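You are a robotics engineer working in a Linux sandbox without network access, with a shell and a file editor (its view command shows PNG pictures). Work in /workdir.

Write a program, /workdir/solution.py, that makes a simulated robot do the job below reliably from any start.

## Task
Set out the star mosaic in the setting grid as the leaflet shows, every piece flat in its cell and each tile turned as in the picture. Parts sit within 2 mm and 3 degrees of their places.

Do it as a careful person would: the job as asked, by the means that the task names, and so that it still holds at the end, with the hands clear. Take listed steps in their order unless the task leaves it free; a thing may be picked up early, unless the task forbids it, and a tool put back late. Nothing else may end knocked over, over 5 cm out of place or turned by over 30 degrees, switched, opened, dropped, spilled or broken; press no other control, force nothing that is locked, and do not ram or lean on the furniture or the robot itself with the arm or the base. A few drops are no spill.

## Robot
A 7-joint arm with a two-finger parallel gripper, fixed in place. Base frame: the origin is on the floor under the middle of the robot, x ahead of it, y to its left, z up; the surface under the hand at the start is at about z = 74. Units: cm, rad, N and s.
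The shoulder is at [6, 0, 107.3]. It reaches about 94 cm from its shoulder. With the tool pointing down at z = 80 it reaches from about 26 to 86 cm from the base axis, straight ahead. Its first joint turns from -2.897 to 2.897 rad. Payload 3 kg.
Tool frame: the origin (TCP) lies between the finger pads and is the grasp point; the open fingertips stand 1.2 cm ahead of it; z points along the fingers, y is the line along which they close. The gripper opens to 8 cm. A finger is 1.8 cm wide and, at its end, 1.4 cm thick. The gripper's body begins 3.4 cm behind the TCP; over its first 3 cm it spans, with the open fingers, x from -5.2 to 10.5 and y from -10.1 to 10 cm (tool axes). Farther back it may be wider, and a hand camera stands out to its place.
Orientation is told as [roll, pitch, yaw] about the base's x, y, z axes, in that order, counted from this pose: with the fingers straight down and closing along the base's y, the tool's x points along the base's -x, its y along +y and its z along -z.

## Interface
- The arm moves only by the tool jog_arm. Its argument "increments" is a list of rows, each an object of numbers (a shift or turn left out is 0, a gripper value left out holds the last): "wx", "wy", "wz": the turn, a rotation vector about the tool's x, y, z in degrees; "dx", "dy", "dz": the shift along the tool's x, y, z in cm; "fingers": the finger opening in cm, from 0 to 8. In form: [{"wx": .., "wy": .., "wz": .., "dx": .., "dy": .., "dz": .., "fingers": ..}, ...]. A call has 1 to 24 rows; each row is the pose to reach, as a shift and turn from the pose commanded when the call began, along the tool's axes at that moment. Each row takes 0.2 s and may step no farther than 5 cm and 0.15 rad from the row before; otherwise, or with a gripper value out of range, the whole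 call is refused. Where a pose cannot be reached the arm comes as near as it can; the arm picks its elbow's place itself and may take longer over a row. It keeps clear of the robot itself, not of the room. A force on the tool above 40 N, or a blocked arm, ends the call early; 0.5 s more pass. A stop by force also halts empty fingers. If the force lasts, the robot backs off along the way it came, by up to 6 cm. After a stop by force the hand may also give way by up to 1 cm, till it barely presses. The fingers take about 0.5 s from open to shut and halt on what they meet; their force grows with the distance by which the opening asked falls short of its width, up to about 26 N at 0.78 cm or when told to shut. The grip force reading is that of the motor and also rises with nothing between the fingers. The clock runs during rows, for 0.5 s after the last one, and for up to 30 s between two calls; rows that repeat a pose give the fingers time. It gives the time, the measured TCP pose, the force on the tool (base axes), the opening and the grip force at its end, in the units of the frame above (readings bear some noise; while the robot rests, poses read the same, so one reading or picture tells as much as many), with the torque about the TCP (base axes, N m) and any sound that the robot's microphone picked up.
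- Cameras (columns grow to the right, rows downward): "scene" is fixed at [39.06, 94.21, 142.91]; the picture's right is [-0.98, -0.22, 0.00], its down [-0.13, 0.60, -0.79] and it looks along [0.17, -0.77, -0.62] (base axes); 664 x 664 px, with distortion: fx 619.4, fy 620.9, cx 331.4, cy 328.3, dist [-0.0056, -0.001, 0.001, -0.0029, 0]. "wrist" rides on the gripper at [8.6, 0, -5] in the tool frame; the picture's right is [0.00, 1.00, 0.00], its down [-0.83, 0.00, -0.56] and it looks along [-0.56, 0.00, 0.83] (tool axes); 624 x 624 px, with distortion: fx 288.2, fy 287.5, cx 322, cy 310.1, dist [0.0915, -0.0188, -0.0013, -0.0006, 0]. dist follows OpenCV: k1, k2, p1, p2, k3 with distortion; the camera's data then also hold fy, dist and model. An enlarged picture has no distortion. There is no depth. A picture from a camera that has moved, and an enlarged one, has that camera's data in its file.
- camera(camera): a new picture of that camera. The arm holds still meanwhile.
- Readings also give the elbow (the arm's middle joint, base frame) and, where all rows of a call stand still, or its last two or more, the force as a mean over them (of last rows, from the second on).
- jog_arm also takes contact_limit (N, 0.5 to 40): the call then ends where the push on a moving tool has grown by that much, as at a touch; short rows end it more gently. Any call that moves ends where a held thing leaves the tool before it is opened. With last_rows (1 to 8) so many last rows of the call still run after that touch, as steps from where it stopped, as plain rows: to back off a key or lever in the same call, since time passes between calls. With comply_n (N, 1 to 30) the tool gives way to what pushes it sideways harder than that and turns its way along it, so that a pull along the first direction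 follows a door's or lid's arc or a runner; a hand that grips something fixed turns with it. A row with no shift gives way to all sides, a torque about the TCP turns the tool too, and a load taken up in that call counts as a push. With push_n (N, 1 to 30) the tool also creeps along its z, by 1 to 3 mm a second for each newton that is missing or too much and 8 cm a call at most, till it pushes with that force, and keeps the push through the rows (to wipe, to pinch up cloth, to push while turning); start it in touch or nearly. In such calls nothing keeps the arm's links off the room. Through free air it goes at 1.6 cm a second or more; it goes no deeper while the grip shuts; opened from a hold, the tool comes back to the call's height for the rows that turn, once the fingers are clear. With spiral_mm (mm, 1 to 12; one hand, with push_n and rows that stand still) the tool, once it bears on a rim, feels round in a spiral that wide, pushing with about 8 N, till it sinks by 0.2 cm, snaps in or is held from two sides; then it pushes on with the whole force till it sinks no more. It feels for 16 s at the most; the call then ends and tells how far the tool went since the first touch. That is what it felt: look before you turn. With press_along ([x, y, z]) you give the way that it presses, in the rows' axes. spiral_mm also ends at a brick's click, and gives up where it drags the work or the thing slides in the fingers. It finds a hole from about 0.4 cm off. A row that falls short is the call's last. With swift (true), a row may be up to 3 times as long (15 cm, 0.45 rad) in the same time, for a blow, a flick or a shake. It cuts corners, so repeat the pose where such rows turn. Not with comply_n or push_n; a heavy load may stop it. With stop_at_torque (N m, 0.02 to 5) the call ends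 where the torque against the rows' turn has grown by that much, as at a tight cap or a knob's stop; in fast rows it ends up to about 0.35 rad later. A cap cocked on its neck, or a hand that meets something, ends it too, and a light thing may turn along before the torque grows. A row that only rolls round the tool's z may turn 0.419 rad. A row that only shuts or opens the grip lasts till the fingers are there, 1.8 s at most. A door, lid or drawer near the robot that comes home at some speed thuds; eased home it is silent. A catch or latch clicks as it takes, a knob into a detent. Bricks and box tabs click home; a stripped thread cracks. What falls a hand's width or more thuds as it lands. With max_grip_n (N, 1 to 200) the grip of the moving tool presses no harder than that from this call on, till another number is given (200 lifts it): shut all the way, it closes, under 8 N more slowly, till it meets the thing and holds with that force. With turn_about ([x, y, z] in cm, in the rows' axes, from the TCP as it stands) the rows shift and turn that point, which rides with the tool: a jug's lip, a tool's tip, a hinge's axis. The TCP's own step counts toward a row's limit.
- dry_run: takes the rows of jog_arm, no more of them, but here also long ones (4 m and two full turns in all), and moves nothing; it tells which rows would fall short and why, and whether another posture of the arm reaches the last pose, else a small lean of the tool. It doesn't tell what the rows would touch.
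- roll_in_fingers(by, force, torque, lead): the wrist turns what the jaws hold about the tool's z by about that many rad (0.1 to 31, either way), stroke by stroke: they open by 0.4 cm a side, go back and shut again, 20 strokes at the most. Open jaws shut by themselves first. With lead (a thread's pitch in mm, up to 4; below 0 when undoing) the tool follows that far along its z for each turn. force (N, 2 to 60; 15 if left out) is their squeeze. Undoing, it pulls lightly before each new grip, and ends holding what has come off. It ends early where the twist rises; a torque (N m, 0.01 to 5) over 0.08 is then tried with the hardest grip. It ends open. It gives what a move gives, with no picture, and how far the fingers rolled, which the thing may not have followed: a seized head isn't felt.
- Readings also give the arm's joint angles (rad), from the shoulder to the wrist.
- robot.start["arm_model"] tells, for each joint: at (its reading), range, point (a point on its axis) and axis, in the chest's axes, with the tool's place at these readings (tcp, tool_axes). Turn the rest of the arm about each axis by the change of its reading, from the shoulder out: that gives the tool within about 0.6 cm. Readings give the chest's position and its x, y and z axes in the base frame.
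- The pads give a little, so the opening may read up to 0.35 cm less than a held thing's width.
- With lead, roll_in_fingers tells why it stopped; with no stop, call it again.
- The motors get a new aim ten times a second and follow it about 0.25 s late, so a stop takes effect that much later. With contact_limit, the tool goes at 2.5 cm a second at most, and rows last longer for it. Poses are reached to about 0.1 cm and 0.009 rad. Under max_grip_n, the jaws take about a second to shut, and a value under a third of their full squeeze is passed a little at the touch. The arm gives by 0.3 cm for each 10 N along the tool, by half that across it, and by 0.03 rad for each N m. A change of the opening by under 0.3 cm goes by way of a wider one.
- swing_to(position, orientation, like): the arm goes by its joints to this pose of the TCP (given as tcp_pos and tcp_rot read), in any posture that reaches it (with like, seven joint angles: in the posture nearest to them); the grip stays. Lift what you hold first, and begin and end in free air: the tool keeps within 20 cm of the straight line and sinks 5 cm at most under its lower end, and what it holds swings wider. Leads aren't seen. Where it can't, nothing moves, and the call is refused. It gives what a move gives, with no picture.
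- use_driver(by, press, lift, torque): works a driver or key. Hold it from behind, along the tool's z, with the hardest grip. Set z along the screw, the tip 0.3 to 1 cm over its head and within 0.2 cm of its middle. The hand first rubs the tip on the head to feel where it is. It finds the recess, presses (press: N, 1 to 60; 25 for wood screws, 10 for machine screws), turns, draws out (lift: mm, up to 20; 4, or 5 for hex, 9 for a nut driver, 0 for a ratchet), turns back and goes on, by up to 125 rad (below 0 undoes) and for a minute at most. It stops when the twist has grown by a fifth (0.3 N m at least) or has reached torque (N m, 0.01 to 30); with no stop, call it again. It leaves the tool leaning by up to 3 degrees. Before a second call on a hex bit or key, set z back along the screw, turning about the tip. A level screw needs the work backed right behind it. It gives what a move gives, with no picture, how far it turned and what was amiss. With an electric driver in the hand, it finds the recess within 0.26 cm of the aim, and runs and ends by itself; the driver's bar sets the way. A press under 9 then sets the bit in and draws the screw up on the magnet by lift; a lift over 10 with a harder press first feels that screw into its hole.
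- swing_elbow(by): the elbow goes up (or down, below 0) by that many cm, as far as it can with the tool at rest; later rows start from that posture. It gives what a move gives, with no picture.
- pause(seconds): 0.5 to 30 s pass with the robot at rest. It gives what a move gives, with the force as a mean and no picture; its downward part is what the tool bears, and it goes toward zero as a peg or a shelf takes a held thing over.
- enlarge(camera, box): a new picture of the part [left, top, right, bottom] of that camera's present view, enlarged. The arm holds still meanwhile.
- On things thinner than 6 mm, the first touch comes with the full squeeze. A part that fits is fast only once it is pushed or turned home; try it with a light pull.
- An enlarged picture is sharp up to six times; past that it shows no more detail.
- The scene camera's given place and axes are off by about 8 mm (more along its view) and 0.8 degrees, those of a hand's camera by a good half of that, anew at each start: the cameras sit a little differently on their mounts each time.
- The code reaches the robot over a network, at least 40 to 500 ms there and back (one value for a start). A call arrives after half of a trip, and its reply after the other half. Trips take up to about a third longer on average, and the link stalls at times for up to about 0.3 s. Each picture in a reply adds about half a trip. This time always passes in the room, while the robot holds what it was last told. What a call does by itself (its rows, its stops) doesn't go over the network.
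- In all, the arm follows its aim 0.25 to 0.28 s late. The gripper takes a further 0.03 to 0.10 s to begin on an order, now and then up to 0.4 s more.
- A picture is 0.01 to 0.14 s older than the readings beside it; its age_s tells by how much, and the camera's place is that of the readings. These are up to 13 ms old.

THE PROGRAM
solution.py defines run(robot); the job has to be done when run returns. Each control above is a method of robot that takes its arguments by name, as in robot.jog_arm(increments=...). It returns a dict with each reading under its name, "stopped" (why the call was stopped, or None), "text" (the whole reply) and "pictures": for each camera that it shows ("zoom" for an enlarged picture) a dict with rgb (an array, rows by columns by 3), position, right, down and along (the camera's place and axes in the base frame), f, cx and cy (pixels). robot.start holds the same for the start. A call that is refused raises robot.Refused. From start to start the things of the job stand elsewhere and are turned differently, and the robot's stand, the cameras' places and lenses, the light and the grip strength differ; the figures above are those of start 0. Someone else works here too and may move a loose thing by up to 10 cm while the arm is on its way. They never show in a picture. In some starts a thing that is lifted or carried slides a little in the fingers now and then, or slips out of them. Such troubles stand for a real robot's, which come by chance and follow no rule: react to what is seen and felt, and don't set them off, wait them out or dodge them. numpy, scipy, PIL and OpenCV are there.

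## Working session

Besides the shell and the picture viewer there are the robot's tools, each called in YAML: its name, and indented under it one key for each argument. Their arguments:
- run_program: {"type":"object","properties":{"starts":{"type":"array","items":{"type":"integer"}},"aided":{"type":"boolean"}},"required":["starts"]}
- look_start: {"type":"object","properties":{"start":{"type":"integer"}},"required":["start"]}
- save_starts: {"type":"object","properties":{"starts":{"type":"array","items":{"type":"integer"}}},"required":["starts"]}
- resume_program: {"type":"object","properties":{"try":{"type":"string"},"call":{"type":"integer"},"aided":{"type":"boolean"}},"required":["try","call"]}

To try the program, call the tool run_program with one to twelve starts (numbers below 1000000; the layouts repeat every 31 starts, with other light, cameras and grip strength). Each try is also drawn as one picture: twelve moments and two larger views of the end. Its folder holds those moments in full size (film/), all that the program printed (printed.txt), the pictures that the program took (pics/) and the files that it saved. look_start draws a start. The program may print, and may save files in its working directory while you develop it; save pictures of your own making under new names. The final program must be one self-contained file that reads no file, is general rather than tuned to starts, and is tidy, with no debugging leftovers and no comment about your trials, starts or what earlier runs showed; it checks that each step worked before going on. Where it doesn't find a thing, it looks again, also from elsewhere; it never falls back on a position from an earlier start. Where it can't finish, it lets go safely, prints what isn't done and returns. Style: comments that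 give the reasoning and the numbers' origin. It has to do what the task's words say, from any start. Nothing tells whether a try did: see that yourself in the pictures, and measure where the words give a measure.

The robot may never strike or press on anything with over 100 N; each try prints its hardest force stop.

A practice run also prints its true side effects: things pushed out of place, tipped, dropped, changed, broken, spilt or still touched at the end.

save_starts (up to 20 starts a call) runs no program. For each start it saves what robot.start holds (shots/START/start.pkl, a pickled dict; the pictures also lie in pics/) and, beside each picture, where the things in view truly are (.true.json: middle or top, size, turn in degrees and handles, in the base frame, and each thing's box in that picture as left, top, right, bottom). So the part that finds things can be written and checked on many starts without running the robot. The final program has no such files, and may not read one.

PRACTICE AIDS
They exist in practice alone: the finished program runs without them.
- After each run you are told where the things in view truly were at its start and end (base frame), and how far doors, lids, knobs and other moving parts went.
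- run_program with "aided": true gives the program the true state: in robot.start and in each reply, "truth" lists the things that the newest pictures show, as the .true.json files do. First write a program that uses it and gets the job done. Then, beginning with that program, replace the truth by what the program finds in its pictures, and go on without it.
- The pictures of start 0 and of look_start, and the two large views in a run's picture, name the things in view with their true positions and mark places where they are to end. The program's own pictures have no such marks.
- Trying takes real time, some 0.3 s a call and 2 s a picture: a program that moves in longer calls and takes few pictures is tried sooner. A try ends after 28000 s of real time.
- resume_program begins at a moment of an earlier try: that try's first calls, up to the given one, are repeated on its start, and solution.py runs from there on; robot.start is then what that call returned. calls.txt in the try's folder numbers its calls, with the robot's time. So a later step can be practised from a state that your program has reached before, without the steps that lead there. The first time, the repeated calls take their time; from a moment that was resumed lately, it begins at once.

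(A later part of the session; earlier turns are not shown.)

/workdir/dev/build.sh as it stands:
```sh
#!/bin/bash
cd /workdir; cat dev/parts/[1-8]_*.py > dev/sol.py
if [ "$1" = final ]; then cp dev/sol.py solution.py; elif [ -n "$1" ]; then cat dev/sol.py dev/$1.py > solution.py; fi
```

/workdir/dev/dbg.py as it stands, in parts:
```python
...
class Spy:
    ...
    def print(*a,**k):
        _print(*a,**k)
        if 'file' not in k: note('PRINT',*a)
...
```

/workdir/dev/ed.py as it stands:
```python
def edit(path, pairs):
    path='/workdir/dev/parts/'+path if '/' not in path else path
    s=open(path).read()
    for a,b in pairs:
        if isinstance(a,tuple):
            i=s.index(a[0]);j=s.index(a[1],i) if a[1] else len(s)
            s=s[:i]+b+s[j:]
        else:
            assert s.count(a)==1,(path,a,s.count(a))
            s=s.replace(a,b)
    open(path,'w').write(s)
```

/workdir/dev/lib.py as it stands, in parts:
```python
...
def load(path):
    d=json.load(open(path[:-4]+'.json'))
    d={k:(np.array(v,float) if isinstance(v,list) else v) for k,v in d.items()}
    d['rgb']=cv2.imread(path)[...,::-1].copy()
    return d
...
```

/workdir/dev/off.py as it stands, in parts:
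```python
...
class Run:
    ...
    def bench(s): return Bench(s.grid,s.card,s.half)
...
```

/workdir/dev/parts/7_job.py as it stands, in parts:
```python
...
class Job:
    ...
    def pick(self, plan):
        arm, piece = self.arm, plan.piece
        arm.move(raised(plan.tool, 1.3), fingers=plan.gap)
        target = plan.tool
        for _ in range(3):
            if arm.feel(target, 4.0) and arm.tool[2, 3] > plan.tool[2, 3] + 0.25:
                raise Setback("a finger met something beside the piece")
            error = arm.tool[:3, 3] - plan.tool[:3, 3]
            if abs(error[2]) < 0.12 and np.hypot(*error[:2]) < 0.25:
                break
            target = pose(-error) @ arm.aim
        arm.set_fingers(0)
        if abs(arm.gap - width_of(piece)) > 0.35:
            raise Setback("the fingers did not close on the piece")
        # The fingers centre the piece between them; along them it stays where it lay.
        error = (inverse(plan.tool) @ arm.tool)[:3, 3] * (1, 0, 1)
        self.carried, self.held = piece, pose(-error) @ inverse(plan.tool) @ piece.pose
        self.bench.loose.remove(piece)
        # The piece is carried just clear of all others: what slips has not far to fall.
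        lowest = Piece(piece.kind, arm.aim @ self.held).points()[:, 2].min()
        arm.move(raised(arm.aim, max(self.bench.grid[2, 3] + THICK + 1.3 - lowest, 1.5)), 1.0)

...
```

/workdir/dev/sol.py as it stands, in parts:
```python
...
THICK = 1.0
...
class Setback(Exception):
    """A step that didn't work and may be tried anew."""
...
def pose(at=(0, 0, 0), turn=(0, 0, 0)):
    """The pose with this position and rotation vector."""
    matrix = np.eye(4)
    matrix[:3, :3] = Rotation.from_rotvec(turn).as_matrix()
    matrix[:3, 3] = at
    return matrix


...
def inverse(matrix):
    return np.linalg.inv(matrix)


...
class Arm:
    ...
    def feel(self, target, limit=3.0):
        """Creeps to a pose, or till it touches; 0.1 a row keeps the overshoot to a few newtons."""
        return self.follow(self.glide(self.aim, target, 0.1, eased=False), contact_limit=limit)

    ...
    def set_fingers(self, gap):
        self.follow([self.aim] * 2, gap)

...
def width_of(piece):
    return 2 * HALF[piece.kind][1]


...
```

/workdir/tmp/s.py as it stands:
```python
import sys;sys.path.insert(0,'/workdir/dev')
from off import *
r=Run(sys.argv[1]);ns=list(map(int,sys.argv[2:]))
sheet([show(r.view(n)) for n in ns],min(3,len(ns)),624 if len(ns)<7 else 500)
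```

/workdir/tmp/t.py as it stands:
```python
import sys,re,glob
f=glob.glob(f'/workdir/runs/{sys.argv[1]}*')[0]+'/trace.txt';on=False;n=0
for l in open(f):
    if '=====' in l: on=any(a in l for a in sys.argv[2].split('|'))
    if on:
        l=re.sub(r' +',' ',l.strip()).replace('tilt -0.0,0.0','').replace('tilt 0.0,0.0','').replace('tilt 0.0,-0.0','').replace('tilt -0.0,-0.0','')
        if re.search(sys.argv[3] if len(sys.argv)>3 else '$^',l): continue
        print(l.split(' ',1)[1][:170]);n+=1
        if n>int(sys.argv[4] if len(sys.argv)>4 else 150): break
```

```bash
cd /workdir; python tmp/t.py 014_start40 "strip 4" "held|picked" 110; echo;  python tmp/t.py 014_start36 "strip 4" "held|picked" 60
```

```text
p085 ===== step 6, strip 4
p086 scan 1 st1.00@93,-18,75.0
p086 plan slide strip 1.00 [92.53 -17.54 75.02] yaw -42.0  | grasp [91.33 -14.67 76.81] yaw 149.0 tilt -30.5,-10.8 gap 0.5 | goal [81.84 -12.08 75.02] yaw -42.0 
p086 TRUE err [0.03 0.06 0.02] yaw -42.0 tilt 0
p087 scan 1 st1.00@82,-12,75.0
p087 plan set strip 1.00 [81.85 -12.06 75.02] yaw -41.9  | grasp [82.96 -13.06 75.62] yaw 138.1  gap 3.0
p087 TRUE err [0.05 0.14 0.02] yaw -42.0 tilt 0
p087 FAULT ('drop', 0.9, 0.7, 3)
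p087 PRINT step 6, strip 4: injected slip
p087 RECOVER
p088 scan 0
p088 SURVEY
p089 scan 0
p090 scan 0
p091 scan 0
p092 scan 0
p093 scan 0
p094 scan 0
p095 scan 0
p096 scan 0
p097 scan 0
p098 scan 0
p099 scan 1 st0.61@47,-49,75.9
p100 scan 1
p101 scan 0
p101 SURVEY
p102 scan 0
p103 scan 0
p104 scan 0
p105 scan 0
p106 scan 0
p107 scan 0
p108 scan 0
p109 scan 0
p110 scan 0
p111 scan 0
p112 scan 1 st0.60@47,-50,76.3
p113 scan 2 st0.72@46,-51,77.2
p113 plan carry strip 0.72 [46.47 -51.42 77.19] yaw -43.9 tilt -0.1,22.3 | grasp [46.30 -51.59 77.75] yaw -43.9 tilt -0.1,22.3 gap 3.0 | goal [43.75 -53.33 75.02] yaw -43
p113 TRUE err [-0.53 -1.92 0.99] yaw -44.0 tilt 90
p113 PRINT step 6, strip 4: the fingers did not close on the piece
p113 RECOVER
p114 scan 1
p115 PRINT step 6, strip 4: the piece is not seen at its cell
p115 RECOVER
p116 scan 1
p117 scan 1 st0.68@48,-52,76.3
p117 plan set strip 0.68 [47.57 -51.83 76.27] yaw -45.0 tilt 1.0,22.4 | grasp [46.34 -50.93 76.80] yaw -45.0 tilt 1.0,22.4 gap 3.0
p117 TRUE err [ 0.57 -2.33 0.07] yaw -44.0 tilt 90
p117 PRINT step 6, strip 4: a finger met something beside the piece
p117 RECOVER
p118 scan 1 st0.85@47,-50,76.8
p119 scan 2 st0.65@48,-49,77.3
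p119 plan carry strip 0.65 [48.43 -49.10 77.32] yaw -44.7 tilt 1.6,-22.3 | grasp [55.16 -55.35 78.14] yaw -44.7 tilt 1.6,-22.3 gap 3.0 | goal [43.75 -53.33 75.02] yaw -44
p119 TRUE err [1.43 0.4 1.12] yaw -44.0 tilt 90
p119 PRINT step 6, strip 4: the fingers did not close on the piece
p119 RECOVER
p120 scan 2
p121 inspect 0.72 [0.12 0.02 0.52] yaw 1.0 tilt -0.7,0.0
p121 TRUE err [1.66 0.49 1.59] yaw -44.0 tilt 90
p121 proud None
p121 PRINT step 6, strip 4: the piece is not felt where it was seen
p121 RECOVER
p122 scan 2 st0.70@47,-49,76.8 st0.62@47,-50,76.2
p123 scan 1 st0.60@47,-49,76.7
p123 plan set strip 0.60 [47.27 -48.76 76.68] yaw -44.1 tilt 2.0,-4.9 | grasp [46.22 -47.65 77.44] yaw -44.1 tilt 2.0,-4.9 gap 3.0
p123 TRUE err [0.27 0.74 0.48] yaw -44.0 tilt 90
p123 PRINT step 6, strip 4: the fingers did not close on the piece
p123 RECOVER
p124 scan 1 st0.83@47,-49,76.6
p125 scan 1
p126 scan 0
p126 SURVEY
p127 scan 0
p128 scan 0
p129 scan 0
p130 scan 0
p131 scan 0
p132 scan 0
p133 scan 0
p134 scan 0
p135 scan 0
p136 scan 0
p137 scan 1 st0.69@46,-49,76.3
p138 scan 1 st0.70@46,-49,76.3
p138 plan set strip 0.70 [46.36 -49.35 76.32] yaw -45.1  | grasp [45.30 -48.29 77.14] yaw -45.1  gap 3.0
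p138 TRUE err [-0.74 -0.35 -0.18] yaw -44.0 tilt 90
p138 PRINT step 6, strip 4: the fingers did not close on the piece
p138 RECOVER
p139 scan 1 st0.91@47,-49,76.3
p140 inspect 0.64 [0.09 0.08 -0.00] yaw -0.7 
p140 TRUE err [0.02 0.01 0.18] yaw -45.0 tilt 1
p140 proud -0.117
p140 NUDGE [ 0.34 -0.22 -0. ] 1.0
p141 inspect 0.97 [-0.00 -0.09 0.00] yaw -0.0 
p141 TRUE err [-0. 0.03 0.02] yaw -45.0 tilt 0
p141 proud -0.035
p144 doubtful []
p144 PRINT The mosaic is set out.

p091 ===== step 6, strip 4
p092 scan 1 st1.00@75,55,75.0
p092 plan slide strip 1.00 [74.56 55.35 75.03] yaw 5.4  | grasp [71.66 56.39 76.82] yaw -160.7 tilt -30.5,-10.8 gap 0.5 | goal [63.32 51.16 75.03] yaw 5.4 
p092 TRUE err [-0.04 0.05 0.03] yaw 5.0 tilt 0
p093 scan 1 st0.97@63,51,75.0
p093 plan set strip 0.97 [63.38 51.19 75.03] yaw 5.6  | grasp [61.89 51.05 75.63] yaw 5.6  gap 3.0
p093 TRUE err [0.08 0.09 0.03] yaw 5.0 tilt 0
p093 FAULT ('drop', 0.9, 0.7, 3)
p093 PRINT step 6, strip 4: injected slip
p093 RECOVER
p094 scan 1 st0.79@69,-2,76.3
p095 inspect 0.75 [0.63 0.53 0.60] yaw -0.8 tilt -0.9,-0.0
p095 TRUE err [0.77 0.01 0.53] yaw 3.0 tilt 29
p095 proud -0.061
p095 NUDGE [-1.6 -0.47 -0. ] 0.7
p096 inspect 0.60 [0.07 -0.08 0.00] yaw -0.1 
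p096 TRUE err [-0.57 -0.24 -0.47] yaw 1.0 tilt 19
p096 proud 0.725
p096 NUDGE [-0.07 0.08 -0. ] 0.1
p097 inspect 0.97 [0.31 0.26 0.66] yaw 0.2 tilt 1.3,-0.0
p097 TRUE err [-0.32 0.2 0.39] yaw 0.0 tilt 1
p097 proud -0.373
p097 NUDGE [-0.31 -0.26 -0. ] -0.2
p098 inspect 0.77 [0.38 0.22 0.59] yaw 0.0 tilt 0.4,-0.0
p098 TRUE err [-0.16 0.35 0.33] yaw -1.0 tilt 1
p098 proud -0.298
p098 NUDGE [-0.38 -0.22 -0. ] -0.0
p098 PRINT step 6, strip 4: the piece does not settle into its cell
p098 RECOVER
p099 scan 1 st0.91@69,-2,76.3
p100 inspect 0.98 [-0.03 0.05 -0.00] yaw -0.6 
p100 TRUE err [0. 0.14 0.23] yaw 0.0 tilt 1
p100 proud -0.215
p100 NUDGE [-0.34 -0.01 -0. ] 1.4
p101 inspect 0.96 [0.03 -0.04 0.00] yaw 0.0 
p101 TRUE err [-0. -0.1 0.03] yaw 0.0 tilt 0
p101 proud -0.005
p104 doubtful []
p104 PRINT The mosaic is set out.
```

View /workdir/runs/014_start40/film.png

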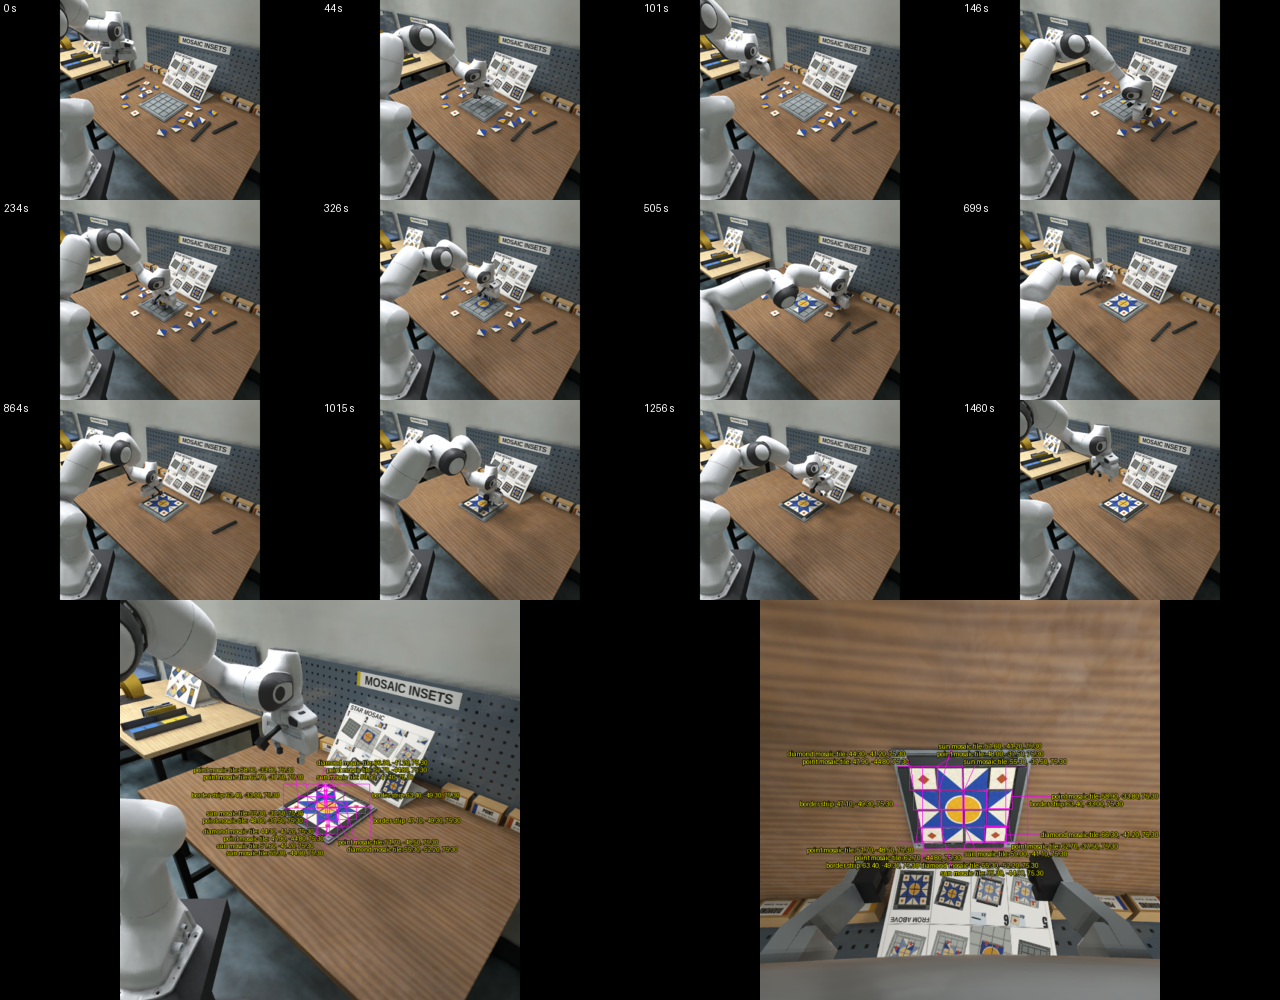

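```bash
cd /workdir; python tmp/s.py 014_start40 88 113 117 119 123 138; python - <<'E'
import pickle
L=pickle.load(open('/workdir/runs/014_start40/log.pkl','rb'))
n=0
for e in L:
    if e[0]=='call':
        if e[1]=='camera': n+=1
        if n>110 and e[1]=='jog_arm' and e[2]['increments'][0].get('fingers')==0: print(n,e[3]['finger_gap'],e[3]['tcp_pos'],e[3]['grip_force'])
E
```

```text
113 0.0 [46.32, -51.55, 77.7] 27.5
119 0.0 [55.13, -55.38, 78.11] 24.0
123 0.89 [46.22, -47.67, 77.4] 35.0
138 0.93 [45.35, -48.22, 77.11] 34.8
```

View /workdir/tmp/a.png

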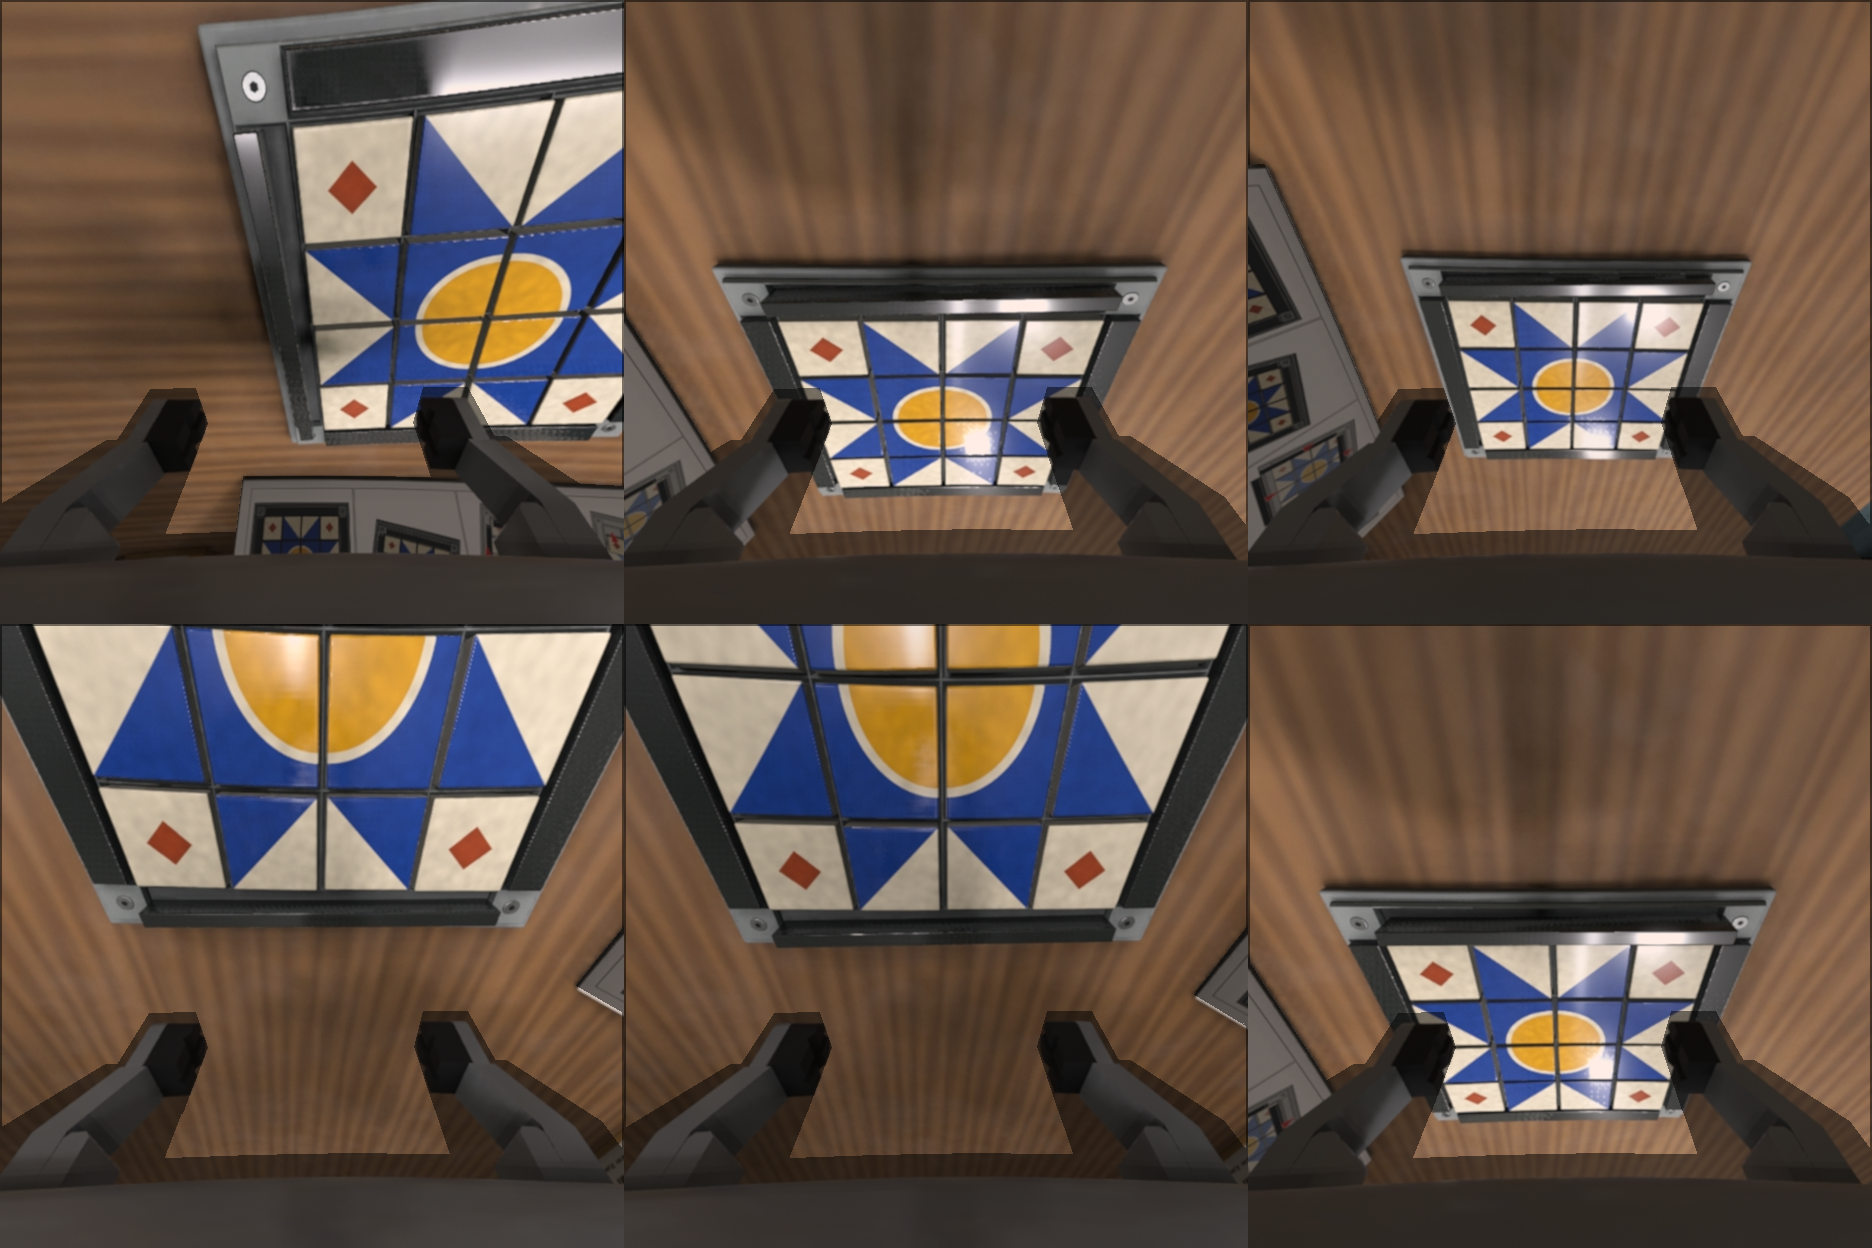

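```bash
cd /workdir; cp -r dev/parts dev/parts_v3; cat > tmp/e.py <<'E'
import sys;sys.path.insert(0,'/workdir/dev')
from ed import edit
edit('7_job.py',[('''        if abs(arm.gap - width_of(piece)) > 0.35:
            raise Setback("the fingers did not close on the piece")
''','''        if abs(arm.gap - width_of(piece)) > 0.35:
            on_edge = abs(arm.gap - THICK) < 0.25
            arm.set_fingers(plan.gap)
            if on_edge:
                # A strip that has fallen may stand on its narrow side: a finger tips it over.
                inwards = np.sign((inverse(arm.aim) @ self.bench.grid)[1, 3])
                arm.feel(arm.aim @ pose((0, inwards * (plan.gap / 2 + 0.6), 0)), 5.0)
            raise Setback("the fingers did not close on the piece's width")
''')])
E
python tmp/e.py; dev/build.sh; awk 'length>100{print FILENAME":"FNR": "$0}' dev/parts/*.py | cut -c11-
```

```text
3_pieces.py:28:                "orange": ramp(top.warm, 0.38, 0.5) * ramp(top.red, 0.3, 0.25) * ramp(light, 0.5, 0.8),
3_pieces.py:70:                 score = score * np.clip(shares[name](unit_sum(part) - weight * unit_sum(band)), 0, 1)
3_pieces.py:114:         lines.append((start + share * (end - start), np.tile((end - start) / length, (count, 1)), change))
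3_pieces.py:160:     aside = view.project(place_points(where, points + 0.08 * np.cross((0, 0, 1), tangents))) - pixels
3_pieces.py:176:     strength = np.where(size[:, None] > 0, np.einsum("ijk,ik->ij", slope, changes / (size[:, None] + 1e-9)),
3_pieces.py:181:     closeness = np.clip(1 - 0.7 * (offsets / reach[:, None]) ** 2, 0, 1) * (abs(offsets) <= reach[:, None])
3_pieces.py:186:     between = np.clip(0.5 * (before - after) / np.minimum(before - 2 * here + after, -1e-9), -0.5, 0.5)
3_pieces.py:196:         return np.sum((view.project(place_points(moved(x), trace.points)) - trace.pixels) * trace.normals, 1)
3_pieces.py:228:         met = np.where(trace.line % 2, ramp(trace.strength, 0.15, 0.3) * ramp(strays, 3.0, 2.0), met)
4_arm.py:66:         return [pose(x[:3], x[3:6]) @ upright((0, 0, 0), x[6]) for x in first + shares[:, None] * change]
4_arm.py:71:                          np.r_[offset[:3, 3], np.degrees(turn_of(offset))].tolist())) for offset in offsets]
4_arm.py:118:         poses = [self.aim] * 2 + self.glide(self.aim, pose(shift) @ self.aim, SLIDE / 21.5, eased=False)
4_arm.py:141:             self.read(self.robot.swing_to(position=target[:3, 3].tolist(), like=list(map(float, like)),
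5_bench.py:12:     tip = box_points(((-FINGER_WIDE / 2, FINGER_WIDE / 2), (gap / 2, gap / 2 + FINGER_THICK), (TIP, TIP)), 0.5)
5_bench.py:43:         return np.abs(place_points(inverse(self.grid), points)[..., :2]).max(-1) < GRID_HALF + margin
5_bench.py:52:         card = np.clip(behind / np.tan(CARD_LEAN), 0, CARD_HEIGHT) * (abs(along) < self.card_half + 0.7)
5_bench.py:74:         itself = [piece for piece in self.loose if piece.kind == kind and apart(piece.pose, where) < 1.5]
5_bench.py:100:             start = self.rested(kind, slid_to(rough.pose @ pose((shift, 0, 0)), view.camera, height))
5_bench.py:103:         fits = [fit for fit in fits if fit.score > 0.5 and tilt_of(fit.pose) < 0.5 and can_rest(fit.pose)
5_bench.py:109:         rest = self.rested(kind, slid_to(best.pose, view.camera, self.rested(kind, best.pose)[2, 3]))
5_bench.py:128:         finds = [find for find in spot_pieces(view, frame, half, kinds) if not self.over_grid(find.pose[:3, 3], 0)]
5_bench.py:136:         finds = [find for find in distinct([find for find in finds if not self.is_seated(find, view)])
6_plan.py:82:             options.append((cost + self.hand_cost(tool) + (abs(way - 1) if piece.doubts else way), tool))
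6_plan.py:133:             grasps += [(cost, (piece, tool, gap)) for cost, tool, gap in self.grasps(piece, offsets)]
6_plan.py:152:         fitting = (goal for goal in ranked(goals) if np.isfinite(self.hand_cost(goal @ held, [piece])))
6_plan.py:163:                 yield lack + self.hand_cost(tool, bench.loose), bench.pieces_at(place_points(tool, tips), 0.6)
6_plan.py:214:                 moves, np.arange(0, 0.81, 0.1), (0, -0.3, 0.3, -0.6, 0.6), np.arange(-1.6, 3.3, 0.4)):
7_job.py:49:             score, grid = max((find_grid(view, flat((35, 0, floor)), (65, 95), np.radians(np.arange(-44, 46, 2)))
7_job.py:77:             return max((find_grid(view, raised(grid, height), 20, np.radians(np.arange(-span, span + 0.1)))
7_job.py:86:         self.balance = self.balance * GREY / np.median(Map(views[0], grid, 2 * PITCH, 2).rgb, (0, 1))
7_job.py:90:         self.mount = inverse(STATED_MOUNT) @ pose((0, 0, grid[2, 3] - felt[2, 3])) @ STATED_MOUNT @ mount
7_job.py:108:         more = (self.look_from(grid, viewpoint) for viewpoint in ((3, 2, 32, 0), (0, 0, 27, 3.0), (-6, -2, 22, 0)))
7_job.py:131:         poses = self.planner.route(target, points, step) if self.planner else self.arm.glide(self.arm.aim, target, step)
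7_job.py:270:         circle = [pose(0.35 * level_way(ahead + angle)) @ slid for angle in np.linspace(0, 2 * np.pi, 13)]
7_job.py:271:         self.arm.follow([pressing] + self.arm.glide(pressing, slid, 0.15, 0.02, eased=False) + circle)
7_job.py:298:         if not in_way and not self.survey(lambda: any(piece.kind == slot.kind for piece in bench.loose)):
7_job.py:326:             seen = bench.scan(self.look(), piece.pose[:3, 3], 16, bench.over_grid(piece.points(), 0).any())
7_job.py:387:         view = self.look_from(flat(spot[:3, 3], arm.bearing(spot)), (-3 - max(0, 3 - arm.spare_reach(spot @ DOWN)), 0, 0, 0))
```

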